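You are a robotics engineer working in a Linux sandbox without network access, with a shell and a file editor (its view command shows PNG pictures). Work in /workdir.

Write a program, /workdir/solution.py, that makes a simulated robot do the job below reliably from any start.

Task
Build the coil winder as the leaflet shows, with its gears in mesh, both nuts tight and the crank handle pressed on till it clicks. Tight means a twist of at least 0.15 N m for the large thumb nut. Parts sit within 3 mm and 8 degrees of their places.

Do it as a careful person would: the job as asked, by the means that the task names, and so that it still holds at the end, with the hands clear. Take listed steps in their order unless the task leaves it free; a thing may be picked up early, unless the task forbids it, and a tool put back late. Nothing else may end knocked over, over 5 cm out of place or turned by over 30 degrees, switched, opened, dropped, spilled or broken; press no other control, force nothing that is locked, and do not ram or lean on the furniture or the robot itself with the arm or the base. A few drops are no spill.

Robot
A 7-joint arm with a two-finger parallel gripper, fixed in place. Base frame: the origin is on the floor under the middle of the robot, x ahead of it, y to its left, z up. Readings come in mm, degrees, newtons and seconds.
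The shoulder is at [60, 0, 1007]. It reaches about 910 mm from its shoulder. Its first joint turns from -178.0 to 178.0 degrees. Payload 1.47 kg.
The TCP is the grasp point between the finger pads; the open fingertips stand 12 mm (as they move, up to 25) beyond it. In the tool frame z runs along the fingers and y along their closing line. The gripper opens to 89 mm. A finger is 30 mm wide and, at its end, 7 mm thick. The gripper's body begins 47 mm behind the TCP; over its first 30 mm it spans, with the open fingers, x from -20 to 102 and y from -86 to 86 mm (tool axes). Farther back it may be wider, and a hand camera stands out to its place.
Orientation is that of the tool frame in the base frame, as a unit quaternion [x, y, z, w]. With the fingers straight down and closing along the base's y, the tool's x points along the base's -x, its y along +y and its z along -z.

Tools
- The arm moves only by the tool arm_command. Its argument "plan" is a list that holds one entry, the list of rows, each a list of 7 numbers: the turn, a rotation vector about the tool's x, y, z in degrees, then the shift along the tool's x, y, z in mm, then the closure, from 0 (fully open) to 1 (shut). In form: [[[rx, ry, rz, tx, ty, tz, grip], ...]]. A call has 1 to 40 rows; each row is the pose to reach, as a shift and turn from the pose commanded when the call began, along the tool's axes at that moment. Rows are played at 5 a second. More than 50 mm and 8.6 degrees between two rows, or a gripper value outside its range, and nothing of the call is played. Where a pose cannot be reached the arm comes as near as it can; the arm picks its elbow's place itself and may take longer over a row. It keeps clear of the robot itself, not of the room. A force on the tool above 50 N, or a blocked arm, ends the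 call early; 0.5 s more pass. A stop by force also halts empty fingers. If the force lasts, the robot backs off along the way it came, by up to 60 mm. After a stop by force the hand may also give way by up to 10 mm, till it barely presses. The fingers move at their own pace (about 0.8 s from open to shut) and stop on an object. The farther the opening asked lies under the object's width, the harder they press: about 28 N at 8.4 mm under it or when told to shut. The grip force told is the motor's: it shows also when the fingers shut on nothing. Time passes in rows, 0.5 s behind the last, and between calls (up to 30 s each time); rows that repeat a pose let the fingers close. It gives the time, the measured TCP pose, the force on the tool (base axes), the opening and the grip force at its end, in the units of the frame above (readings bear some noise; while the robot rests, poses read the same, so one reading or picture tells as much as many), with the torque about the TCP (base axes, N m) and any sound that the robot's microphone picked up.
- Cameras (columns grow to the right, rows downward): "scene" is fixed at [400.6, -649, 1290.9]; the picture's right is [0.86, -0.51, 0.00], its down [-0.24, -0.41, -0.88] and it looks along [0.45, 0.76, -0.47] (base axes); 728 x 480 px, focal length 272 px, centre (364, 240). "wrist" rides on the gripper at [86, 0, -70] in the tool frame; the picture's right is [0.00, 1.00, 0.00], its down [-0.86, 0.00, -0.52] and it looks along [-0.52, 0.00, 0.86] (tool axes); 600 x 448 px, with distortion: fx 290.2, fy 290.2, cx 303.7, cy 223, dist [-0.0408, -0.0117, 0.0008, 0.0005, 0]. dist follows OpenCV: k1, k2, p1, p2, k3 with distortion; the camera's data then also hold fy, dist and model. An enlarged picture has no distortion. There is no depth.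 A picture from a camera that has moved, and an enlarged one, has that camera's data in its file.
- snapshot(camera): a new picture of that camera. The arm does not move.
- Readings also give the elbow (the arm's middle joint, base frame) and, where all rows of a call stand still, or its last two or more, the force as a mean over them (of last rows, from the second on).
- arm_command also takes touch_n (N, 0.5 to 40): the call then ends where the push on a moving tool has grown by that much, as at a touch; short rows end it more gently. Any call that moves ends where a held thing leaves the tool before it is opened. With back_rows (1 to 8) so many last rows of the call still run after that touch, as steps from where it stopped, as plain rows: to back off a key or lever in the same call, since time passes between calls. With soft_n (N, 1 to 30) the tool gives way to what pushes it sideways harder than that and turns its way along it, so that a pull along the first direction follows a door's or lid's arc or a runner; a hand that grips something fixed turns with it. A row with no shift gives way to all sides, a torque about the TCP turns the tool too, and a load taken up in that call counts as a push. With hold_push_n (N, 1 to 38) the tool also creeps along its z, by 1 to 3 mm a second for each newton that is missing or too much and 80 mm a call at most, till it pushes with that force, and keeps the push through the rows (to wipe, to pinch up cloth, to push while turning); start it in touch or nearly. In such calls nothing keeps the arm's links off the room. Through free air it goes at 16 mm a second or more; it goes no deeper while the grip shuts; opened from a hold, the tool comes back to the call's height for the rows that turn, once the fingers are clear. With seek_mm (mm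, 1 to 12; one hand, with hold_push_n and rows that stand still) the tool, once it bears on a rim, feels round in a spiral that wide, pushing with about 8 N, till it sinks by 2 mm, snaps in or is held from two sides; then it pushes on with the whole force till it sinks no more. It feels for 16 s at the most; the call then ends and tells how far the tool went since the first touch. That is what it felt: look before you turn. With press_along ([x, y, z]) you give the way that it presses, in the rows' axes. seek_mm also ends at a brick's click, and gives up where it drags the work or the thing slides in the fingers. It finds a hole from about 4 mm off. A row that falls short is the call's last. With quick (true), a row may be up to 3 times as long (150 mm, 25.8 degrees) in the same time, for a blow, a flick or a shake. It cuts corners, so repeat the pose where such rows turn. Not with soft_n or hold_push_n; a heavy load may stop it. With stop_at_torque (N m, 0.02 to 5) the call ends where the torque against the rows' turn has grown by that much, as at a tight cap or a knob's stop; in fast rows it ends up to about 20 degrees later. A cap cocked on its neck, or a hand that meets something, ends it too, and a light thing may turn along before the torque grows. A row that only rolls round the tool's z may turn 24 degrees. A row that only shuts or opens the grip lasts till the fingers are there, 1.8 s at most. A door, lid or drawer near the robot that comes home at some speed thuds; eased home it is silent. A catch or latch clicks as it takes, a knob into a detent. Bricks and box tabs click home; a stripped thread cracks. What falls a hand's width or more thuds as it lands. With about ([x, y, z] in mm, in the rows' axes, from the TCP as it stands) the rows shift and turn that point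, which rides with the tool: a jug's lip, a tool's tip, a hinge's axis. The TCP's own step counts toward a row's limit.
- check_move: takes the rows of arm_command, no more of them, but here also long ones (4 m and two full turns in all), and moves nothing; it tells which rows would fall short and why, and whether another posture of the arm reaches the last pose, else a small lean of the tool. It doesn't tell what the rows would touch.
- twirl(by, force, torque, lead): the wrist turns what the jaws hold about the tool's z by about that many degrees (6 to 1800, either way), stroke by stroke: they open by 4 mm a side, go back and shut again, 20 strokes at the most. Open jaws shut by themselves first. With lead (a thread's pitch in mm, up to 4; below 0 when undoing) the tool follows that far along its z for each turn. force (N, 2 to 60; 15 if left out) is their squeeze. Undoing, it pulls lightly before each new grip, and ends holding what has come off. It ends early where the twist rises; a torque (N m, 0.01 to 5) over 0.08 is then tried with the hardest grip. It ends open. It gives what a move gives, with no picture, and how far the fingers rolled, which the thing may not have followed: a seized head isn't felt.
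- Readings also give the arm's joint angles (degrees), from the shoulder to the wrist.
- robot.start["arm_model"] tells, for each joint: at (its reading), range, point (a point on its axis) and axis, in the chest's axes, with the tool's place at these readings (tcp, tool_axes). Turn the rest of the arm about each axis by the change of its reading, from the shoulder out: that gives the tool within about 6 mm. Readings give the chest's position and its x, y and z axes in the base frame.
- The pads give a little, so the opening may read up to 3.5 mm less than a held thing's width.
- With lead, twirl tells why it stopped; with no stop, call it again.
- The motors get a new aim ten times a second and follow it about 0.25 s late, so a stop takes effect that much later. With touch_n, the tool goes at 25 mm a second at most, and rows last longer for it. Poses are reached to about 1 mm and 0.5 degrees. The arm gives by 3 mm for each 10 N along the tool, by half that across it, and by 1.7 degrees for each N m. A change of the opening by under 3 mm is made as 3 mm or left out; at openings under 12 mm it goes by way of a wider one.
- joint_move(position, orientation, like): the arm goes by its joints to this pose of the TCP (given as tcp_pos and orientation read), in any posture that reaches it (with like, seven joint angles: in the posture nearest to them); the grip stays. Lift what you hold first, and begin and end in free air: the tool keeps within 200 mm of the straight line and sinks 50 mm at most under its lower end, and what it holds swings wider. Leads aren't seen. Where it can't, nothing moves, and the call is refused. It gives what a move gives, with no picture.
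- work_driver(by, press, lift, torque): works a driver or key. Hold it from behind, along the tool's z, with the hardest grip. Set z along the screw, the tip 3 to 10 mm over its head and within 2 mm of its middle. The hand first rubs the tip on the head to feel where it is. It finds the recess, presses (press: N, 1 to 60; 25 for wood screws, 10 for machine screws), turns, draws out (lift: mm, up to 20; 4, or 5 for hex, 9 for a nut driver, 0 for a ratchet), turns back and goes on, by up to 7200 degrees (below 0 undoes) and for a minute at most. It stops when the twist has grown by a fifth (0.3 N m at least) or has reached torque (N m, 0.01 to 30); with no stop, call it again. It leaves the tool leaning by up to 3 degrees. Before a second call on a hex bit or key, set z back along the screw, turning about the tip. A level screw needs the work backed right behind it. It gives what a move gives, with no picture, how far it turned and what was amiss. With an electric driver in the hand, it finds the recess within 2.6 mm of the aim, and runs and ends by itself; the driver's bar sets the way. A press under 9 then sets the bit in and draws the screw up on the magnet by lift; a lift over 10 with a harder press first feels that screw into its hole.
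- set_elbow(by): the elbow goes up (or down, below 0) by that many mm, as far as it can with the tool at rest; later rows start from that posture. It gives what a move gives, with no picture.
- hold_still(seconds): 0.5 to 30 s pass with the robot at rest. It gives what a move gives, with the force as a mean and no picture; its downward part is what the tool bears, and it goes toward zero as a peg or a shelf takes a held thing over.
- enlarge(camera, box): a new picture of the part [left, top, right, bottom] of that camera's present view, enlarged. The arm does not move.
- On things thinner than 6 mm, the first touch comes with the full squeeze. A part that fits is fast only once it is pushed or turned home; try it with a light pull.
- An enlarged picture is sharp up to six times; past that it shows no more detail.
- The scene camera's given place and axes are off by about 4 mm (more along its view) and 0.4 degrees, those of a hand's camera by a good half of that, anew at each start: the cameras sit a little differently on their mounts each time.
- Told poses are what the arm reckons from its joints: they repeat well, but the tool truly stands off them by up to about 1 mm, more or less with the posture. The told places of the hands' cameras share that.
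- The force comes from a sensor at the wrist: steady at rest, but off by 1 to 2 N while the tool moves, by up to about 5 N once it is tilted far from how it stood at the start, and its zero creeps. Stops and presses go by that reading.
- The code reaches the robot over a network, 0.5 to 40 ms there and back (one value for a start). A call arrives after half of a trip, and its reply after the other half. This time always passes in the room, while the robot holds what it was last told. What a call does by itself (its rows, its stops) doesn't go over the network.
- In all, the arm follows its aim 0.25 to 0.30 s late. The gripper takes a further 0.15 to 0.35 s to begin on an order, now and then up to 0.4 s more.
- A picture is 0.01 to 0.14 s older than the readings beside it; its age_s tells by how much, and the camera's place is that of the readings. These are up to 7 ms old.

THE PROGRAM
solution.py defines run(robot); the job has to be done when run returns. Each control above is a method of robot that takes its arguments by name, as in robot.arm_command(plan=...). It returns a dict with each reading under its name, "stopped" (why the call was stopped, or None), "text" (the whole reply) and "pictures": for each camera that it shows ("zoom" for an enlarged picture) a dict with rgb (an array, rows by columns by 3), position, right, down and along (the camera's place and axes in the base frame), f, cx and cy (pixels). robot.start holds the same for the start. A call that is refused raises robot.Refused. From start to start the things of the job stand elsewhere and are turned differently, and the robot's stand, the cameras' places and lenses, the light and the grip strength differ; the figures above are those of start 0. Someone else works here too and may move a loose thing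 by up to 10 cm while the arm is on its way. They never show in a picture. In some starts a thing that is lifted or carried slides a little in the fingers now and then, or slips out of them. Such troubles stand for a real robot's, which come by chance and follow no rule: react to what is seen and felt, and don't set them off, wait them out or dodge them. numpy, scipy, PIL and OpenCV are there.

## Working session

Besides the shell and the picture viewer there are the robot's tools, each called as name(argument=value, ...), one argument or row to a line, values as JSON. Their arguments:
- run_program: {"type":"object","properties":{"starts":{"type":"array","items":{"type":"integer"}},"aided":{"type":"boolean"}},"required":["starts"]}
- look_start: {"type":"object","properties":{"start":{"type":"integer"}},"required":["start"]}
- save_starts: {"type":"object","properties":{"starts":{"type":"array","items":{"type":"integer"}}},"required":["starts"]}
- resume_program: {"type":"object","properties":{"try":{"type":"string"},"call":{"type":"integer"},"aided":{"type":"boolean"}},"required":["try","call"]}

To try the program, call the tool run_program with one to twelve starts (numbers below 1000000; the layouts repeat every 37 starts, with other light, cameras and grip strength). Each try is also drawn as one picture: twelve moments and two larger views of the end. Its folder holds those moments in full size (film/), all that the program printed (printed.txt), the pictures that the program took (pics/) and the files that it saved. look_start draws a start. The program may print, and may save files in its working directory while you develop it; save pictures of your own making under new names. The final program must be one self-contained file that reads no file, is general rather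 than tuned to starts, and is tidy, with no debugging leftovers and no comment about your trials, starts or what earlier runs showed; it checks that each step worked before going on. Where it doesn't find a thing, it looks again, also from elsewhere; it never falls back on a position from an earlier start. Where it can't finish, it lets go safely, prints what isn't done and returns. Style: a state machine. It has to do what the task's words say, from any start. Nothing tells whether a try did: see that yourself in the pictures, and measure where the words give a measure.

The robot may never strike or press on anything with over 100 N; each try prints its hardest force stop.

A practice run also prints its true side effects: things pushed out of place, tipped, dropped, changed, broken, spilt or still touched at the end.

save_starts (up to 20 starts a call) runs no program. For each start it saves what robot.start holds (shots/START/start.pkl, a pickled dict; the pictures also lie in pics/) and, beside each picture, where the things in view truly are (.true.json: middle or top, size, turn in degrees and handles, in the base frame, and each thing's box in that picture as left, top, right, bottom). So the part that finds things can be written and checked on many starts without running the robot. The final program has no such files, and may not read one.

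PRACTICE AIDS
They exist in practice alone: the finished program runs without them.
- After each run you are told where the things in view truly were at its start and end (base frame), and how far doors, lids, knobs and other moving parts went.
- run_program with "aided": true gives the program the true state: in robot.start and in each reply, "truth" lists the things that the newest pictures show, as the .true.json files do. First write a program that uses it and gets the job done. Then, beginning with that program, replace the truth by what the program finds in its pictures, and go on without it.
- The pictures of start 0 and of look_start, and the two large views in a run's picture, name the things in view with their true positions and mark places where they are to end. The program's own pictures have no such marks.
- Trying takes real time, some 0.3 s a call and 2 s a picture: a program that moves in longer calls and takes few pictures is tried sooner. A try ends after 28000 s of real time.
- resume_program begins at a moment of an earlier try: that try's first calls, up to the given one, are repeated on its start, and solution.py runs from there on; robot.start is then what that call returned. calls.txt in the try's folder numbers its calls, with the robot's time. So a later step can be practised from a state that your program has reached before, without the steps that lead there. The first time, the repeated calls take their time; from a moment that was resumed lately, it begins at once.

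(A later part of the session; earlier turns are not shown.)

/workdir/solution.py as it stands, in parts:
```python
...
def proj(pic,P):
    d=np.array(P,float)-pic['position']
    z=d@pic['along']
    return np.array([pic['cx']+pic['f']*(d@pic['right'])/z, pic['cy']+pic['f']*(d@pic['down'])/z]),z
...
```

```bash
cd /workdir
mkdir -p src; cat > src/10_geometry.py <<'E'
# ---------------------------------------------------------------- poses (4 x 4, mm)

UP = np.array([0.0, 0.0, 1.0])


def pose(rotation=None, position=(0.0, 0.0, 0.0)):
    T = np.eye(4)
    if rotation is not None:
        T[:3, :3] = rotation
    T[:3, 3] = position
    return T


def turn(axis, degrees):
    """Rotation matrix about 'x', 'y' or 'z'."""
    c, s = math.cos(math.radians(degrees)), math.sin(math.radians(degrees))
    return np.array({'x': [[1, 0, 0], [0, c, -s], [0, s, c]],
                     'y': [[c, 0, s], [0, 1, 0], [-s, 0, c]],
                     'z': [[c, -s, 0], [s, c, 0], [0, 0, 1]]}[axis], float)


def upright(position, yaw=0.0):
    return pose(turn('z', yaw), position)


def inverse(T):
    return pose(T[:3, :3].T, -T[:3, :3].T @ T[:3, 3])


def apply(T, points):
    return np.asarray(points, float) @ T[:3, :3].T + T[:3, 3]


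def shifted(T, offset):
    """T moved by an offset in the base frame."""
    return pose(T[:3, :3], T[:3, 3] + offset)


def spun(T, degrees, centre):
    """T turned about the vertical through centre."""
    R = turn('z', degrees)
    return pose(R @ T[:3, :3], centre + R @ (T[:3, 3] - centre))


def rotation_of(vector):
    return cv2.Rodrigues(np.asarray(vector, float))[0]


def vector_of(rotation):
    return Rotation.from_matrix(rotation).as_rotvec()


def nudged(T, step):
    """T shifted by step[:3] and turned about its origin by step[3:] (radians, base axes)."""
    return pose(rotation_of(step[3:]) @ T[:3, :3], T[:3, 3] + step[:3])


def difference(A, B):
    """The step that nudges B onto A."""
    return np.r_[A[:3, 3] - B[:3, 3], vector_of(A[:3, :3] @ B[:3, :3].T)]


def heading(vector):
    return math.degrees(math.atan2(vector[1], vector[0]))


def direction(degrees):
    return turn('z', degrees)[:, 0]


def yaw_of(T):
    return heading(T[:3, 0])


def tilt_of(T):
    return math.degrees(math.acos(np.clip(T[2, 2], -1.0, 1.0)))


def wrap(degrees, period=360.0):
    return (degrees + period / 2) % period - period / 2


def apart(a, b):
    """Horizontal distance between two points."""
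    return math.hypot(a[0] - b[0], a[1] - b[1])


def hand_rotation(yaw, lean=0.0):
    """Fingers down with the camera towards `yaw`; `lean` swings the fingertips to the camera's side."""
    return turn('z', yaw) @ turn('x', 180) @ turn('y', lean)
E
cat > src/00_head.py <<'E'
"""Builds the coil winder of the leaflet."""
import itertools
import math

import cv2
import numpy as np
from scipy.optimize import least_squares
from scipy.spatial.transform import Rotation
E
cat > src/20_shapes.py <<'E'
# ---------------------------------------------------------------- shapes


class Shape:
    """A rigid thing as the camera sees it: sharp edges, round walls and the solids that hide them."""

    def __init__(self):
        self.points = np.zeros((0, 3))
        self.tangents = np.zeros((0, 3))
        self.walls = []
        self.cylinders = []
        self.boxes = []

    def _add(self, points, tangents):
        self.points = np.r_[self.points, points]
        self.tangents = np.r_[self.tangents, tangents]
        return self

    def ring(self, radius, z, count=40, x=0.0, y=0.0):
        a = np.arange(count) * 2 * np.pi / count
        return self._add(np.c_[x + radius * np.cos(a), y + radius * np.sin(a), np.full(count, z)],
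                         np.c_[-np.sin(a), np.cos(a), np.zeros(count)])

    def line(self, start, end, count, margin=0.15):
        start, end = np.array(start, float), np.array(end, float)
        along = np.linspace(margin, 1 - margin, count)[:, None] if count > 1 else np.array([[0.5]])
        tangent = (end - start) / np.linalg.norm(end - start)
        return self._add(start + along * (end - start), np.tile(tangent, (count, 1)))

    def hexagon(self, across_flats, z, down_to=None):
        """A hexagon with a corner on the x axis, and its upright edges as far as down_to."""
        corners = [direction(60 * k) * across_flats / math.sqrt(3) for k in range(7)]
        for a, b in zip(corners, corners[1:]):
            self.line(a + z * UP, b + z * UP, 8)
            if down_to is not None:
                self.line(a + z * UP, a + down_to * UP, 5)
        return self

    def rectangle(self, half_x, half_y, z):
        for side in (-1, 1):
            self.line((-half_x, side * half_y, z), (half_x, side * half_y, z), 50, 0.03)
            self.line((side * half_x, -half_y, z), (side * half_x, half_y, z), 20, 0.08)
        return self

    def teeth(self, count, z, flank):
        """The flanks of a gear with a tooth on the x axis; flank lists (radius, half thickness)."""
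        for k, side in itertools.product(range(count), (-1, 1)):
            corners = [turn('z', 360 * k / count) @ (r, side * half, z) for r, half in flank]
            for a, b in zip(corners, corners[1:]):
                self.line(a, b, 1)
        return self

    def cylinder(self, radius, z0, z1, x=0.0, y=0.0, outline=True):
        self.cylinders.append((x, y, radius, z0, z1))
        if outline:
            self.walls.append((x, y, radius, z0, z1))
        return self

    def box(self, low, high):
        self.boxes.append((np.array(low, float), np.array(high, float)))
        return self

    def edges(self, eye):
        """Edge points and their tangents, with the outlines of the round walls as seen from eye."""
        points, tangents = [self.points], [self.tangents]
        for x, y, radius, z0, z1 in self.walls:
            distance = math.hypot(eye[0] - x, eye[1] - y)
            if distance < 1.5 * radius:
                continue
            z = np.linspace(z0 + 0.5, z1 - 0.5, max(3, int(z1 - z0)))
            for side in (-1, 1):
                a = math.atan2(eye[1] - y, eye[0] - x) + side * math.acos(radius / distance)
                rim = [x + radius * math.cos(a), y + radius * math.sin(a)]
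                points.append(np.c_[np.tile(rim, (len(z), 1)), z])
                tangents.append(np.tile(UP, (len(z), 1)))
        return np.concatenate(points), np.concatenate(tangents)

    def hides(self, points, eye, grow):
        """Which points the solids, grown by `grow`, hide from eye (all in the shape's frame)."""
        ray = eye - points
        ray[np.abs(ray) < 1e-9] = 1e-9
        hidden = np.zeros(len(points), bool)
        for x, y, radius, z0, z1 in self.cylinders:
            a, b = (z0 - grow - points[:, 2]) / ray[:, 2], (z1 + grow - points[:, 2]) / ray[:, 2]
            near, far = np.maximum(np.minimum(a, b), 0), np.minimum(np.maximum(a, b), 1)
            offset, flat = points[:, :2] - (x, y), ray[:, :2]
            closest = np.clip(-(offset * flat).sum(1) / (flat * flat).sum(1), near, far)
            miss = np.linalg.norm(offset + closest[:, None] * flat, axis=1)
            hidden |= (near < far) & (miss < radius + grow)
        for low, high in self.boxes:
            a, b = (low - grow - points) / ray, (high + grow - points) / ray
            hidden |= np.maximum(np.minimum(a, b).max(1), 0) < np.minimum(np.maximum(a, b).min(1), 1)
        return hidden
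E
cat > src/30_vision.py <<'E'
# ---------------------------------------------------------------- measuring in pictures

MOUNT = pose(turn('y', -31.15) @ turn('z', 90), (85.7, 0.0, -70.9))  # the wrist camera in the tool frame


class View:
    """One picture of the wrist camera without distortion, and where it was taken."""

    def __init__(self, picture, correction, opening):
        self.f, self.cx, self.cy = picture['f'], picture['cx'] - 0.5, picture['cy'] - 0.5
        self.rgb = picture['rgb']
        if picture.get('dist') is not None:
            matrix = np.array([[self.f, 0, self.cx], [0, picture['fy'], self.cy], [0, 0, 1]])
            self.rgb = cv2.undistort(self.rgb, matrix, np.array(picture['dist'], float))
        self.height, self.width = self.rgb.shape[:2]
        axes = Rotation.from_matrix(np.c_[picture['right'], picture['down'], picture['along']])
        self.told = pose(axes.as_matrix(), picture['position'])
        self.tool = self.told @ inverse(MOUNT)
        self.camera = self.told @ correction
        self.opening = opening
        self._smooth = {}

    @property
    def eye(self):
        return self.camera[:3, 3]

    def smooth(self, sigma):
        if sigma not in self._smooth:
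            self._smooth[sigma] = cv2.GaussianBlur(self.rgb.astype(np.float32), (0, 0), sigma)
        return self._smooth[sigma]

    def project(self, points):
        local = apply(inverse(self.camera), points)
        return local[..., :2] / np.maximum(local[..., 2:], 1e-3) * self.f + (self.cx, self.cy)

    def inside(self, pixels, border=3):
        return ((pixels >= border) & (pixels < (self.width - 1 - border, self.height - 1 - border))).all(-1)

    def on_level(self, pixels, z):
        """Where the rays through these pixels meet the height z."""
        pixels = np.asarray(pixels, float)
        rays = np.concatenate([(pixels - (self.cx, self.cy)) / self.f, np.ones(pixels.shape[:-1] + (1,))], -1)
        rays = rays @ self.camera[:3, :3].T
        return self.eye + rays * ((z - self.eye[2]) / np.minimum(rays[..., 2:], -1e-3))

    def pixels_per_mm(self, point):
        return self.f / max(apply(inverse(self.camera), point)[2], 1.0)

    def sample(self, pixels, sigma):
        """Colours at pixels, an array of shape (a, b, 2)."""
        return cv2.remap(self.smooth(sigma), pixels.astype(np.float32), None, cv2.INTER_LINEAR,
                         borderMode=cv2.BORDER_REPLICATE)

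    def unhidden(self, points, others):
        """Which points are hidden neither by the fingers nor by others, a list of (shape, pose)."""
        free = np.ones(len(points), bool)
        for shape, T in [(finger_shape(self.opening), self.tool)] + list(others):
            back = inverse(T)
            free &= ~shape.hides(apply(back, points), apply(back, self.eye), 0.7)
        return free

    def edges(self, shape, T, others):
        """The shape's visible edge points and tangents, in its own frame."""
        eye = apply(inverse(T), self.eye)
        points, tangents = shape.edges(eye)
        world = apply(T, points)
        seen = self.inside(self.project(world)) & ~shape.hides(points, eye, -0.12)
        seen &= self.unhidden(world, others)
        return points[seen], tangents[seen]

    def normals(self, world, tangents):
        """Pixels of edge points, and the directions across the edges there."""
        pixels = self.project(world)
        along = self.project(world + 0.05 * tangents) - pixels
        along /= np.linalg.norm(along, axis=-1, keepdims=True) + 1e-12
        return pixels, np.stack([-along[..., 1], along[..., 0]], -1)


def contrast(before, after):
    """Size of a colour step, counted for more in the dark."""
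    level = (before + after).mean(-1) / 2
    return np.linalg.norm(after - before, axis=-1) / np.sqrt((level + 25) / 150)


def find_edges(view, pixels, normals, reach):
    """For each point the offset along its normal to the most likely edge, and that edge's contrast."""
    step = max(0.5, reach / 14)
    offsets = np.arange(-round(reach / step) - 2, round(reach / step) + 3) * step
    line = pixels[:, None] + offsets[None, :, None] * normals[:, None]
    sideways = np.c_[normals[:, 1], -normals[:, 0]][:, None] * 1.2
    sigma = 0.7 if step < 0.9 else 1.3
    colours = sum(view.sample(line + k * sideways, sigma) for k in (-1, 0, 1)) / 3
    slope = np.linalg.norm(colours[:, 2:] - colours[:, :-2], axis=-1)
    strength = contrast(colours[:, :-2], colours[:, 2:]) / (2 * min(step, 1.0))
    peak = (slope[:, 1:-1] >= slope[:, :-2]) & (slope[:, 1:-1] > slope[:, 2:])
    merit = peak * np.minimum(strength[:, 1:-1], 22.0) * np.exp(-(offsets[2:-2] / reach) ** 2)
    rows, best = np.arange(len(pixels)), merit.argmax(1)
    a, b, c = (slope[rows, best + k] for k in range(3))
    fine = np.clip((a - c) / (2 * np.minimum(a - 2 * b + c, -1e-6)), -0.5, 0.5)
    return offsets[best + 2] + fine * step, strength[rows, best + 1] * peak[rows, best]


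def edge_weight(strength):
    return np.clip((strength - 3.0) / 12.0, 0.0, 1.0)


class Fit:
    """A shape's pose as measured; quality is the share of its visible edges found in place."""

    def __init__(self, T, quality=0.0, matches=()):
        self.T, self.quality, self.matches = T, quality, matches


def refine(views, shape, T, sigma, others=(), reaches=(2.5, 1.5, 0.9, 0.5, 0.3, 0.3)):
    """Pulls the shape's edges onto those of the views.

    sigma is how far the pose may be from T (mm along x, y, z, then degrees about them);
    reaches is how far edges are sought in each round (mm).
    """
    prior, stiffness = T, 1 / np.r_[sigma[:3], np.radians(sigma[3:])] ** 2
    for reach in reaches:
        matches = []
        for view in views:
            points, tangents = view.edges(shape, T, others)
            if len(points) >= 8:
                pixels, normals = view.normals(apply(T, points), tangents @ T[:3, :3].T)
                span = max(2.0, reach * view.pixels_per_mm(T[:3, 3]))
                offset, strength = find_edges(view, pixels, normals, span)
                matches.append((view, points, pixels + offset[:, None] * normals, normals, strength, span))
        if not matches:
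            return Fit(prior)
        for _ in range(4):
            normal_matrix, pull = np.diag(stiffness), stiffness * difference(prior, T)
            for view, points, found, normals, strength, span in matches:
                world = apply(T, points)
                local = apply(inverse(view.camera), world)
                error = ((found - view.project(world)) * normals).sum(1)
                slope = np.c_[normals, -(normals * local[:, :2]).sum(1) / local[:, 2]]
                slope = (slope * view.f / local[:, 2:]) @ view.camera[:3, :3].T
                jacobian = np.c_[slope, np.cross(world - T[:3, 3], slope)]
                scale = 0.3 * span
                weight = edge_weight(strength) / (1 + (error / scale) ** 2) ** 2 / (scale ** 2 + 1.0)
                normal_matrix += jacobian.T @ (jacobian * weight[:, None])
                pull += jacobian.T @ (weight * error)
            T = nudged(T, np.linalg.solve(normal_matrix, pull))
    hits = []
    for view, points, found, normals, strength, span in matches:
        error = ((found - view.project(apply(T, points))) * normals).sum(1)
        hits.append((np.abs(error) < 0.5 * span) & (strength > 5.0))
    return Fit(T, float(np.concatenate(hits).mean()), matches)
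E
cat > dev/measure.py <<'E'
import sys,pickle
for f in ('00_head','10_geometry','20_shapes','30_vision'): exec(open(f'/workdir/src/{f}.py').read())
def finger_shape(w): return Shape()
np.set_printoptions(precision=2,suppress=True,linewidth=160)
D=pickle.load(open('/workdir/runs/005_start0/data.pkl','rb'))
def draw(view,shape,T,others=(),S=2):
    im=cv2.resize(view.rgb,None,fx=S,fy=S,interpolation=cv2.INTER_CUBIC)
    p,t=view.edges(shape,T,others)
    for u in view.project(apply(T,p)): cv2.circle(im,tuple(np.round(((u+.5)*S-.5)*16).astype(int)),20,(0,255,0),-1,cv2.LINE_AA,4)
    return im
def save(ims,name,n=3):
    from PIL import Image
    h=max(i.shape[0] for i in ims);w=max(i.shape[1] for i in ims)
    W=np.zeros((h*((len(ims)+n-1)//n),w*n,3),np.uint8)
    for k,i in enumerate(ims): W[k//n*h:k//n*h+i.shape[0],k%n*w:k%n*w+i.shape[1]]=i
    Image.fromarray(W).save(name)
def base(d):
    s=Shape().rectangle(d['hx'],d['hy'],d['zt']).box((-106,-45,0),(106,45,9))
    for x in(-d['pitch'],0,d['pitch']):
        s.ring(d['disc'],d['zd'],48,x).ring(d['wr'],d['zw'],32,x).ring(d['tip'],d['zp'],16,x).ring(d['pr'],d['zp']-1,16,x).cylinder(d['pr'],11,44,x)
    for x in(-d['stud'],d['stud']):
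        s.ring(d['tip'],d['zs'],16,x).ring(d['pr'],d['zd'],16,x).cylinder(d['pr'],10,48,x)
    return s
def bundle(names,build,d,free,T,corr,fit_corr=False,per_view=(.3,.05),rounds=(1.5,1,.6,.4,.3,.3),zsig=.3,verbose=True,tilt=.05):
    views=[View(D[n],corr,0) for n in names]
    x=np.zeros(len(free)+12+6*len(views)); x[:len(free)]=[d[k] for k in free]; nf=len(free)
    def unpack(x):
        dd=dict(d,**dict(zip(free,x[:nf])))
        c=corr@nudged(np.eye(4),x[nf+6:nf+12]*[1,1,1,.01,.01,.01])
        for i,v in enumerate(views):
            v.camera=nudged(v.tool,x[nf+12+6*i:nf+18+6*i]*[1,1,1,.01,.01,.01])@MOUNT@c
        return dd,nudged(T,x[nf:nf+6]*[1,1,1,.01,.01,.01]),c
    for reach in rounds:
        dd,Tn,c=unpack(x); sh=build(dd); M=[]
        for v in views:
            eye=apply(inverse(Tn),v.eye); p,t=sh.edges(eye); w=apply(Tn,p)
            ok=v.inside(v.project(w))&~sh.hides(p,eye,-.12)
            px,n=v.normals(w[ok],t[ok]@Tn[:3,:3].T); span=max(2,reach*v.pixels_per_mm(Tn[:3,3]))
            o,st=find_edges(v,px,n,span); M.append((eye,ok,px+o[:,None]*n,n,np.sqrt(edge_weight(st)),span))
        def res(x):
            dd,Tn,c=unpack(x); sh=build(dd); r=[]
            for v,(eye,ok,fo,n,w,span) in zip(views,M):
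                e=((fo-v.project(apply(Tn,sh.edges(eye)[0][ok])))*n).sum(1)/(.3*span)
                r.append(w*e/np.sqrt(1+e*e))
            r.append(x[nf+6:nf+12]/([2,2,2,.5,.5,.5] if fit_corr else 1e-3))
            r.append((x[nf+12:].reshape(-1,6)/([per_view[0]]*3+[per_view[1]*1.745]*3)).ravel()*2)
            r.append(x[nf:nf+6]/[5,5,zsig,tilt,tilt,50]); r.append((x[:nf]-[d[k] for k in free])/3)
            return np.concatenate(r)
        x=least_squares(res,x,max_nfev=6).x
    dd,Tn,c=unpack(x)
    if verbose: print({k:round(dd[k],2) for k in free},Tn[:3,3],round(yaw_of(Tn),2),round(tilt_of(Tn),2))
    return dd,Tn,c,views,x[nf+12:].reshape(-1,6)
E
cat > /tmp/t.py <<'E'
exec(open('/workdir/dev/measure.py').read())
d=dict(hx=106,hy=45,zt=9.3,pitch=38.3,disc=14,zd=10,wr=7,zw=11,tip=2,zp=45,pr=3,zs=51,stud=88)
T=upright((541,340,730),-95)
for n in ['cal0','cal1','cal2','cal3','cal4','p0_0','p0_1']:
    v=View(D[n],np.eye(4),0); f=refine([v],base(d),T,[5,5,5,1,1,3],reaches=(5,4,3,2,1,.6,.4)); print(n,f.T[:3,3],yaw_of(f.T),tilt_of(f.T),f.quality)
names=['cal0','cal1','cal2','cal3','cal4','p0_0','p0_1']
d,T,c,views,pv=bundle(names,base,d,[],T,np.eye(4),True,rounds=(4,3,2,1))
names+=['calz0','calz2','calz4','p0_0_0','p0_0_2','p0_1_0','p0_1_2','p0_1_4']
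d,T,c,views,pv=bundle(names,base,d,[k for k in d if k!='zd'],T,c,True,zsig=.1)
print(difference(c,np.eye(4))*[1,1,1,57.3,57.3,57.3]); print(pv*[1,1,1,.573,.573,.573])
pickle.dump((d,T,c),open('/workdir/dev/cal0.pkl','wb'))
save([draw(views[i],base(d),T,S=1.5) for i in (0,7,12,13)],'/tmp/m.png',2)
E
time python3 /tmp/t.py
```

```text
cal0 [541.91 339.3  733.8 ] -95.6336572853126 0.19003480165440526 0.7260920897284534
cal1 [540.38 339.17 733.78] -95.5536755449179 0.1946269403737027 0.7721369539551358
cal2 [539.54 339.59 733.5 ] -95.44201506854121 0.2218733115558996 0.9119420989143546
cal3 [539.41 340.64 733.83] -95.35147278918441 0.24504954681157742 0.8612099644128114
cal4 [540.14 341.72 733.81] -95.53842000877293 0.3085748110322059 0.7579693034238488
p0_0 [538.75 341.02 733.08] -95.46362391731347 0.06723732742327661 0.8890290037831021
p0_1 [542.16 339.64 733.58] -95.10600575180631 0.6652574639081249 0.717978848413631
{} [541.01 340.59 730.97] -95.23 0.04
{'hx': np.float64(107.16), 'hy': np.float64(45.35), 'zt': np.float64(8.62), 'pitch': np.float64(38.88), 'disc': np.float64(14.36), 'wr': np.float64(7.15), 'zw': np.float64(10.24), 'tip': np.float64(2.05), 'zp': np.float64(44.13), 'pr': np.float64(2.99), 'zs': np.float64(49.25), 'stud': np.float64(89.02)} [541.11 340.7  731.24] -95.36 0.05
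[ 1.56 -2.1  -0.06  0.01 -0.02 -0.1 ]
[[ 0.07 -0.03 -0.08 -0.01  0.    0.01]
 [ 0.23 -0.02  0.04  0.   -0.01  0.01]
 [ 0.11  0.03 -0.07  0.01 -0.01 -0.01]
 [ 0.14  0.35 -0.09  0.03 -0.02 -0.01]
 [ 0.1   0.36 -0.01  0.02 -0.02 -0.01]
 [-0.19 -0.28 -0.06 -0.02  0.01 -0.  ]
 [ 0.   -0.01 -0.36 -0.01  0.02 -0.  ]
 [ 0.03 -0.03  0.17  0.   -0.02 -0.01]
 [ 0.12  0.07  0.17 -0.   -0.02 -0.01]
 [ 0.13  0.35  0.17  0.01  0.01 -0.01]
 [-0.18 -0.32 -0.08 -0.    0.03 -0.01]
 [-0.2  -0.39  0.13 -0.03  0.01  0.02]
 [-0.08 -0.1  -0.12 -0.01  0.01  0.03]
 [-0.07 -0.   -0.29  0.01 -0.   -0.  ]
 [-0.21  0.02 -0.13 -0.01  0.01 -0.01]]
real	0m31.057s
user	0m37.073s
sys	0m0.641s
```

View /tmp/m.png

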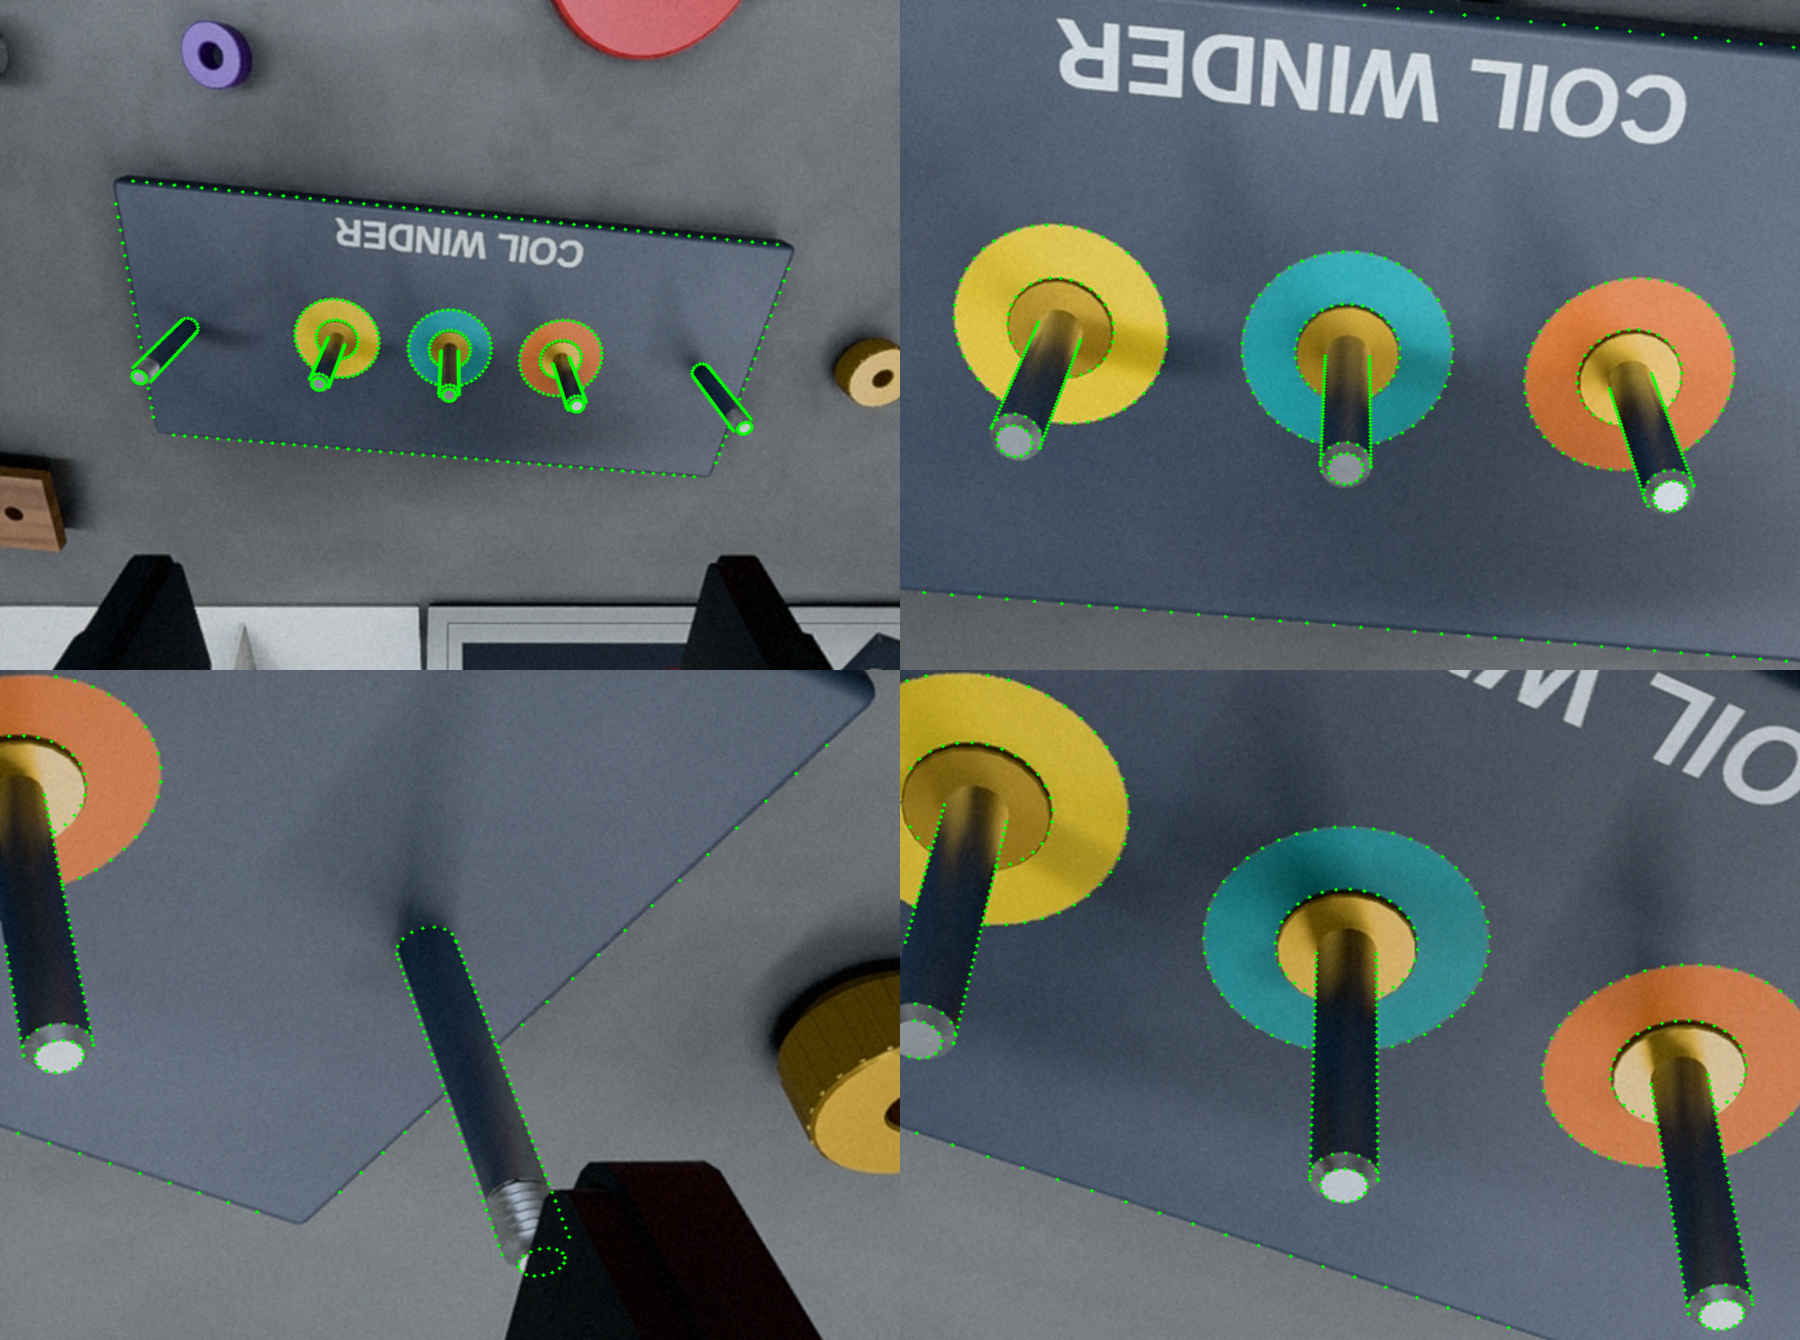

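```bash
cd /workdir; cat > /tmp/t.py <<'E'
exec(open('/workdir/dev/measure.py').read())
def base(d):
    s=Shape().rectangle(d['hx'],d['hy'],d['zt']).box((-106,-45,0),(106,45,11))
    for x in(-d['pitch'],0,d['pitch']):
        s.ring(d['disc'],d['zd'],48,x).ring(d['wr'],d['zw'],32,x).ring(d['tip'],d['zp'],16,x).ring(d['pr'],d['zp']-1,16,x).cylinder(d['pr'],13,45,x)
    for x in(-d['stud'],d['stud']):
        s.ring(d['tip'],d['zs'],16,x).ring(d['pr'],d['zd'],16,x).cylinder(d['pr'],12,42,x)
    return s
d=dict(hx=106,hy=45,zt=11,pitch=38.4,disc=14.1,zd=12,wr=7,zw=13,tip=2,zp=46,pr=3,zs=51,stud=88)
_,T,c=pickle.load(open('/workdir/dev/cal0.pkl','rb')); T[2,3]=730
names=['cal0','cal1','cal2','cal3','cal4','p0_0','p0_1']
d,T,c,views,pv=bundle(names,base,d,[],T,c,True,rounds=(3,2,1),zsig=1)
names+=['calz0','calz2','calz4','p0_0_0','p0_0_2','p0_1_2','p0_1_4','p0_2_0','p0_2_2']
d,T,c,views,pv=bundle(names,base,d,[k for k in d if k not in('zd','hx')],T,c,True,zsig=1,rounds=(1,.5,.4,.3))
print(difference(c,np.eye(4))*[1,1,1,57.3,57.3,57.3]); print(pv[:7]*[1,1,1,.573,.573,.573])
pickle.dump((d,T,c),open('/workdir/dev/cal0.pkl','wb'))
E
python3 /tmp/t.py | sed 's/np.float64//g'
cat > /tmp/t2.py <<'E'
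exec(open('/workdir/dev/measure.py').read())
_,_,c=pickle.load(open('/workdir/dev/cal0.pkl','rb'))
def fl(d): return [(d['r0'],d['t0']),(d['r1'],d['t1']),(d['r2'],d['t2']),(d['r3'],d['t3'])]
def holes(s,d,z):
    for k in range(6):
        x,y,_=direction(60*k+d['ha'])*d['hc']; s.ring(d['hr'],z,14,x,y)
    return s
def orange(d):
    s=Shape().teeth(26,d['zg'],fl(d)).cylinder(23,0,d['zg'],outline=False).cylinder(d['hub'],d['zg'],d['zh']-.5).ring(d['hub'],d['zg']).ring(d['hub'],d['zh']-.5).ring(d['bore'],d['top'],24)
    s.hexagon(d['af'],d['top'],d['zh']).cylinder(d['af']/2,d['zh'],d['top'],outline=False)
    return holes(s,d,d['zg'])
def teal(d):
    s=Shape().teeth(26,d['top'],fl(d)).ring(d['bore'],d['top'],24)
    return holes(s,d,d['top'])
def yellow(d):
    s=Shape().teeth(12,d['zg'],fl(d)).cylinder(9,0,d['zg'],outline=False).cylinder(d['hub'],d['zg'],d['zh']-.5).ring(d['hub'],d['zg']).ring(d['hub'],d['zh']-.5).ring(d['bore'],d['top'],24)
    return s.hexagon(d['af'],d['top'],d['zh']).cylinder(d['af']/2,d['zh'],d['top'],outline=False)
def tube(d):
    return Shape().ring(d['ro'],d['top']).ring(d['ri'],d['top'],24).ring(d['r'],d['z0']).ring(d['r'],d['z1']).cylinder(d['r'],d['z0'],d['z1'])
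def wheel(d):
    return tube(dict(d,ri=d['ro'])).hexagon(d['af'],d['top']).ring(d['tip'],d['zp'],16,d['px']).cylinder(d['pr'],d['top'],d['zp']-1,d['px'])
def bobbin(d):
    s=Shape().hexagon(d['af'],32).cylinder(d['core'],d['f0'],d['f1']).ring(d['core'],d['f0'])
    for a,b in((0,d['f0']),(d['f1'],32)): s.ring(d['r'],a).ring(d['r'],b).cylinder(d['r'],a,b)
    return s
def plate(d):
    s=Shape().rectangle(d['hx'],d['hy'],6).ring(d['rm'],6,16)
    for k in(-1,1): s.ring(d['rb'],6,32,k*d['pitch']).ring(d['rs'],6,16,k*d['stud'])
    return s
big=dict(r0=23.6,t0=1.4,r1=25,t1=1.45,r2=26.5,t2=1.1,r3=28,t3=.45,hc=15.8,hr=3.5,ha=0,bore=3.3)
J=[('orange',orange,dict(big,zg=10,hub=7.6,zh=32,top=44,af=12),['p1_0','p1_1','p1_2'],(422,670,730),165,('r0','r1','r2','r3','top')),
('teal',teal,dict(big,top=22),['p2_0','p2_1','p2_2'],(399,553,730),-129,('r0','r1','r2','r3','top')),
('yellow',yellow,dict(r0=9.6,t0=1.0,r1=11,t1=1.3,r2=12.3,t2=1.1,r3=13.6,t3=.4,zg=10,hub=7.6,zh=20,top=32,af=12,bore=3.3),['p4_0','p4_1','p4_2'],(490,525,730),-139,('r0','r1','r2','r3','top')),
('riser',tube,dict(ro=7.5,ri=3.4,r=8,z0=.4,z1=11.5,top=12),['p3_0','p3_1'],(455,275,730),0,('top',)),
('pillar',tube,dict(ro=9,ri=3.3,r=9,z0=0,z1=26,top=26),['p6_0','p6_1','p6_2'],(452,204,730),0,('top',)),
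('nut',tube,dict(ro=10.5,ri=3.2,r=11.2,z0=3,z1=12.3,top=13),['p9_0','p9_1','p9_2'],(552,492,730),0,('top',)),
('wheel',wheel,dict(ro=28,r=29,z0=.5,z1=11.2,top=12,af=12.6,tip=2,zp=26,px=21,pr=3),['p7_0','p7_1','p7_2'],(427,393,730),-80,('zp',)),
('bobbin',bobbin,dict(af=12.6,core=12,f0=3,f1=29,r=19),['p8_1'],(372,97,730),-13,('r',)),
('plate',plate,dict(hx=102,hy=18,rm=3.5,rb=8.5,rs=3.5,pitch=38.4,stud=88),['p5_0','p5_1','p5_0_0','p5_0_1','p5_0_3','p5_0_4','p5_1_2'],(597,82,742),-97,('hx',))]
ims=[]
for name,b,d,names,p,yaw,fixed in J:
    T=upright(p,yaw); print(name,end=' ')
    T=refine([View(D[n],c,0) for n in names[:2]],b(d),T,[2,2,.3,.01,.01,1],reaches=(2,1.5,1,.6)).T
    d,T,_,views,pv=bundle(names,b,d,[k for k in d if k not in fixed],T,c,False,zsig=.5,rounds=(1.2,.8,.5,.35,.25,.2))
    ims.append(draw(views[min(1,len(views)-1)],b(d),T,S=1))
save(ims,'/tmp/m.png',3)
E
python3 /tmp/t2.py | sed 's/np.float64//g'
```

```text
{} [540.88 340.57 730.74] -95.19 0.03
{'hy': (45.33), 'zt': (8.21), 'pitch': (38.43), 'disc': (14.2), 'wr': (6.78), 'zw': (13.11), 'tip': (2.03), 'zp': (45.7), 'pr': (2.97), 'zs': (50.54), 'stud': (88.23)} [540.85 340.59 731.08] -95.4 0.06
[ 1.54 -1.58  0.81 -0.02 -0.05 -0.07]
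[[-0.14 -0.06 -0.1  -0.01  0.01 -0.  ]
 [ 0.07 -0.06 -0.01 -0.01 -0.01 -0.  ]
 [-0.04  0.09  0.13  0.   -0.01  0.01]
 [ 0.03  0.24  0.01  0.01 -0.01 -0.02]
 [-0.08  0.17  0.05  0.01  0.    0.  ]
 [ 0.09 -0.15 -0.05 -0.02 -0.01  0.  ]
 [ 0.07  0.08 -0.12  0.01  0.   -0.01]]
orange {'t0': (1.67), 't1': (1.67), 't2': (1.21), 't3': (0.6), 'hc': (16.02), 'hr': (3.48), 'ha': (-0.01), 'bore': (3.07), 'zg': (9.41), 'hub': (7.98), 'zh': (31.82), 'af': (12.12)} [421.51 670.27 731.23] 164.86 0.05
teal {'t0': (1.65), 't1': (1.66), 't2': (1.22), 't3': (0.61), 'hc': (16.04), 'hr': (3.49), 'ha': (0.0), 'bore': (3.08)} [398.94 553.06 730.65] -129.04 0.02
yellow {'t0': (1.0), 't1': (1.71), 't2': (1.63), 't3': (0.52), 'zg': (9.47), 'hub': (7.99), 'zh': (19.84), 'af': (12.08), 'bore': (3.1)} [489.54 524.98 731.41] -138.99 0.04
riser {'ro': (7.61), 'ri': (3.57), 'r': (8.02), 'z0': (-0.06), 'z1': (11.57)} [454.9  275.75 730.55] -0.08 0.0
pillar Traceback (most recent call last):
  File "/tmp/t2.py", line 44, in <module>
    d,T,_,views,pv=bundle(names,b,d,[k for k in d if k not in fixed],T,c,False,zsig=.5,rounds=(1.2,.8,.5,.35,.25,.2))
                   ~~~~~~^^^^^^^^^^^^^^^^^^^^^^^^^^^^^^^^^^^^^^^^^^^^^^^^^^^^^^^^^^^^^^^^^^^^^^^^^^^^^^^^^^^^^^^^^^^^
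  File "<string>", line 49, in bundle
    return func(*args, **kwargs)
    vector_fun = VectorFunction(
        fun_wrapped,
    ...<6 lines>...
        workers=workers
    )
    self.J, dct = approx_derivative(
                  ~~~~~~~~~~~~~~~~~^
        self.fun_wrapped, self.x, f0=self.f, **finite_diff_options
        ^^^^^^^^^^^^^^^^^^^^^^^^^^^^^^^^^^^^^^^^^^^^^^^^^^^^^^^^^^
    )
    ^
    J, _nfev = _dense_difference(fun_wrapped, x0, f0, h,
               ~~~~~~~~~~~~~~~~~^^^^^^^^^^^^^^^^^^^^^^^^
                             use_one_sided, method,
                             ^^^^^^^^^^^^^^^^^^^^^^
                             mf)
                             ^^^
    df = [f_eval - f0 for f_eval in f_evals]
                                    ^^^^^^^
    f = np.atleast_1d(self.fun(x, *self.args, **self.kwargs))
                      ~~~~~~~~^^^^^^^^^^^^^^^^^^^^^^^^^^^^^^
    return np.atleast_1d(self.fun(x))
                         ~~~~~~~~^^^
    return self.f(x, *self.args, **self.kwargs)
           ~~~~~~^^^^^^^^^^^^^^^^^^^^^^^^^^^^^^
  File "<string>", line 43, in res
IndexError: boolean index did not match indexed array along axis 0; size of axis is 194 but size of corresponding boolean axis is 196
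```

View /tmp/m.png

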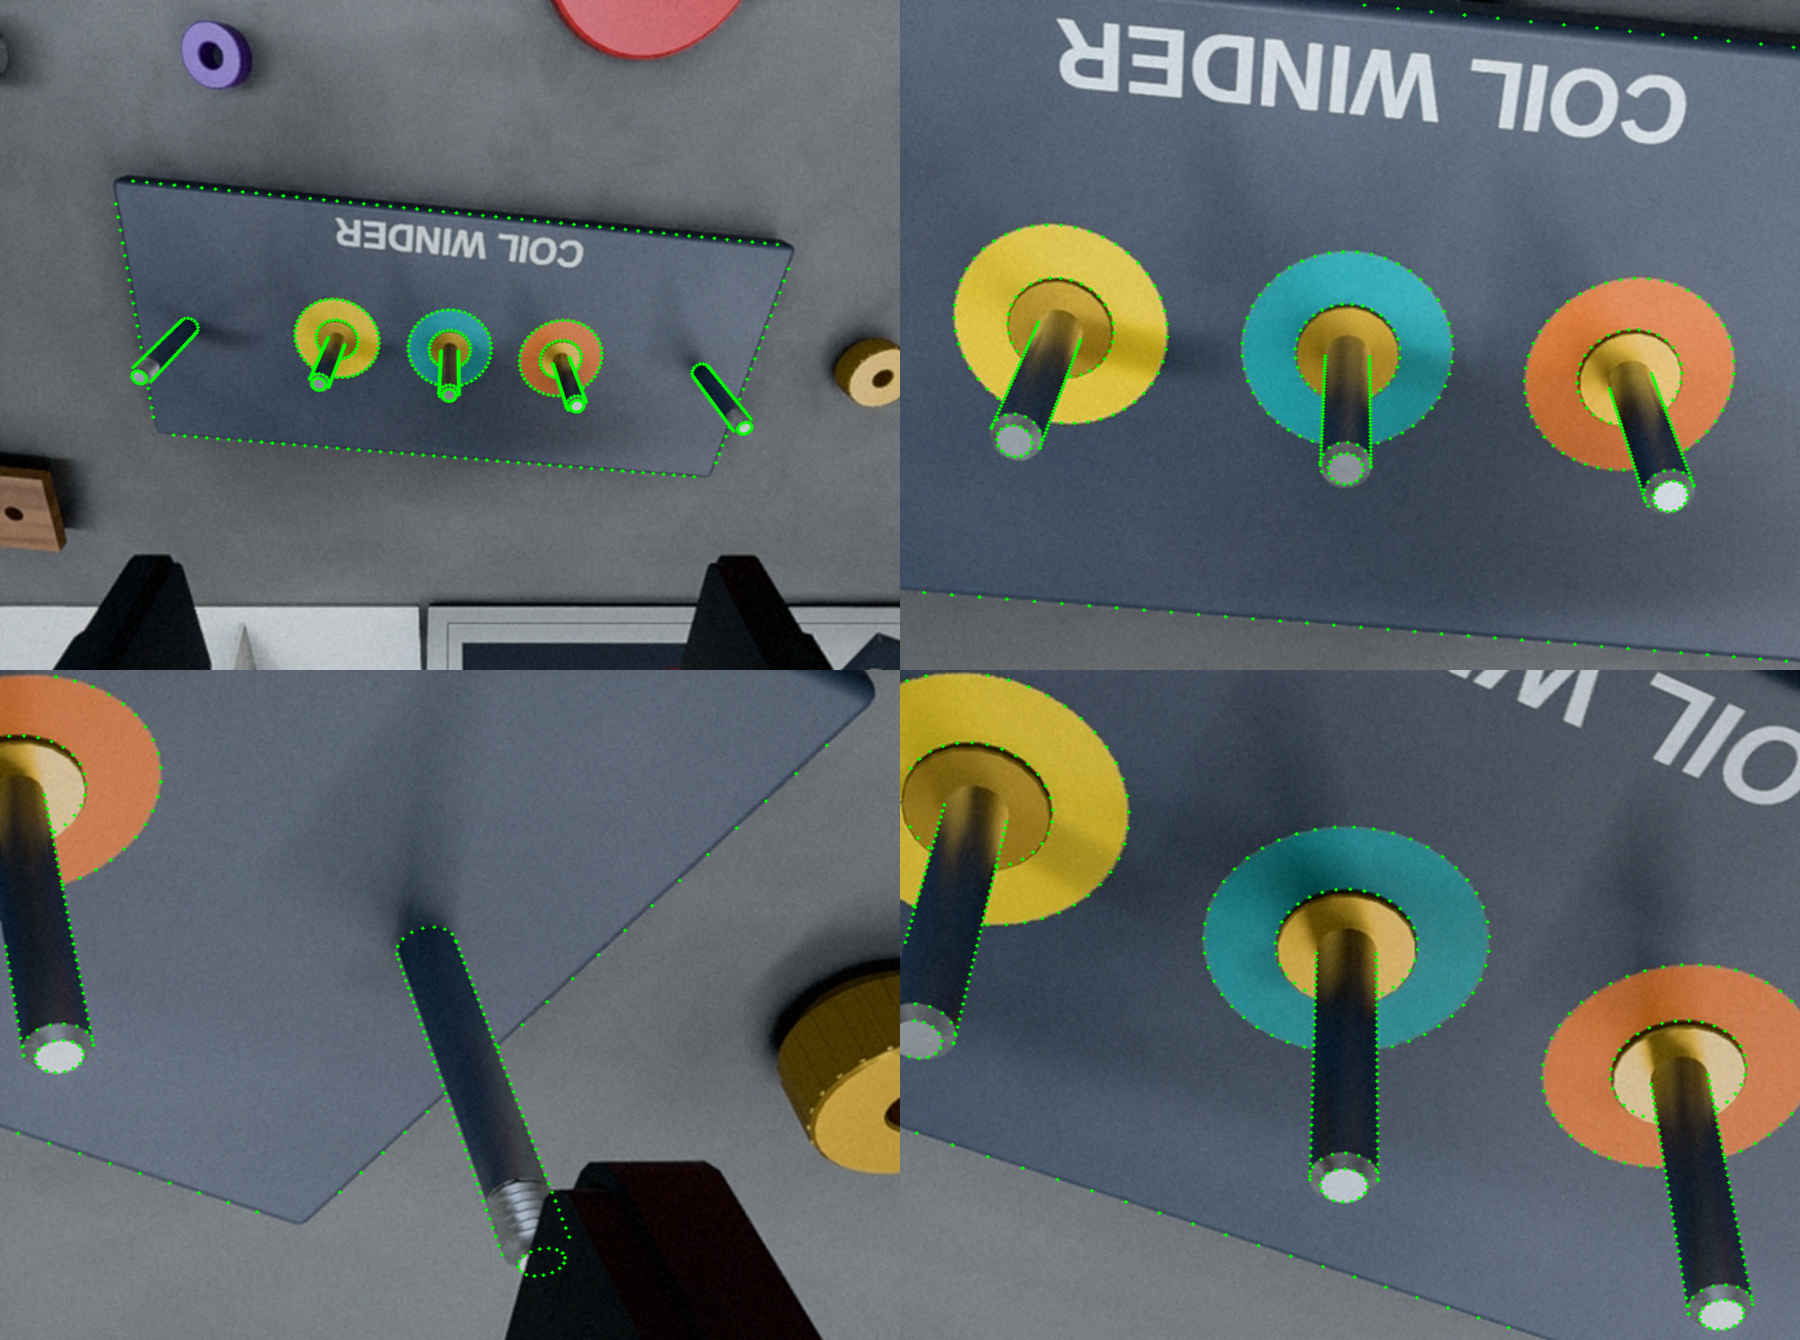

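```bash
cd /workdir; sed -i 's/z = np.linspace(z0 + 0.5, z1 - 0.5, max(3, int(z1 - z0)))/z = np.linspace(z0 + 0.5, z1 - 0.5, 14 if z1 - z0 > 5.5 else 3)/' src/20_shapes.py; sed -i 's/^for name,b,d,names,p,yaw,fixed in J:/for name,b,d,names,p,yaw,fixed in J[4:]:/' /tmp/t2.py; python3 /tmp/t2.py 2>&1| sed 's/np.float64//g' | tail -8
cat > /tmp/t3.py <<'E'
exec(open('/workdir/dev/measure.py').read())
_,_,c=pickle.load(open('/workdir/dev/cal0.pkl','rb'))
v=View(D['p11_0'],c,0)
T=upright((495,167,739.5),-103)
for yaw in (-103-90,):
    T=upright((495,167,739.5),yaw)
    g=np.stack(np.meshgrid(np.arange(-18,18,.05),np.arange(-12,12,.05)),-1)
    P=apply(T,np.concatenate([g,np.zeros(g.shape[:2]+(1,))],-1))
    im=cv2.remap(v.rgb,v.project(P).astype(np.float32),None,cv2.INTER_LINEAR)
    im=(255*(im/255)**.6).astype(np.uint8)
    for x in range(0,720,40): im[::4,x]=(255,0,0)
    for y in range(0,480,40): im[y,::4]=(255,0,0)
G=pickle.load(open('/workdir/runs/006_start0/data.pkl','rb'))
save([im]+[(255*(G[k]['rgb']/255)**.5).astype(np.uint8) for k in('g0.3','g0.75')]+[cv2.resize(G['scene']['rgb'],None,fx=.95,fy=.95)],'/tmp/m2.png',2)
print(G['g0.3']['f'],G['g0.3']['cx'],G['g0.3']['cy'])
E
python3 /tmp/t3.py
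```

```text
pillar {'ro': (9.03), 'ri': (3.24), 'r': (9.03), 'z0': (0.72), 'z1': (26.0)} [451.82 204.64 730.44] -0.02 0.0
nut {'ro': (10.91), 'ri': (3.34), 'r': (11.49), 'z0': (3.42), 'z1': (12.67)} [551.59 492.17 730.61] -0.24 0.0
wheel {'ro': (28.04), 'r': (28.98), 'z0': (0.17), 'z1': (10.92), 'top': (11.96), 'af': (12.44), 'tip': (2.05), 'px': (20.02), 'pr': (2.99)} [426.5  393.03 730.8 ] -80.11 0.01
bobbin {'af': (12.48), 'core': (11.86), 'f0': (2.96), 'f1': (29.01)} [372.07  97.43 731.22] -13.42 0.01
plate {'hy': (17.98), 'rm': (3.59), 'rb': (8.56), 'rs': (3.55), 'pitch': (38.45), 'stud': (88.07)} [596.82  82.73 742.73] -97.22 0.03
238.6 304.3 223.7
```

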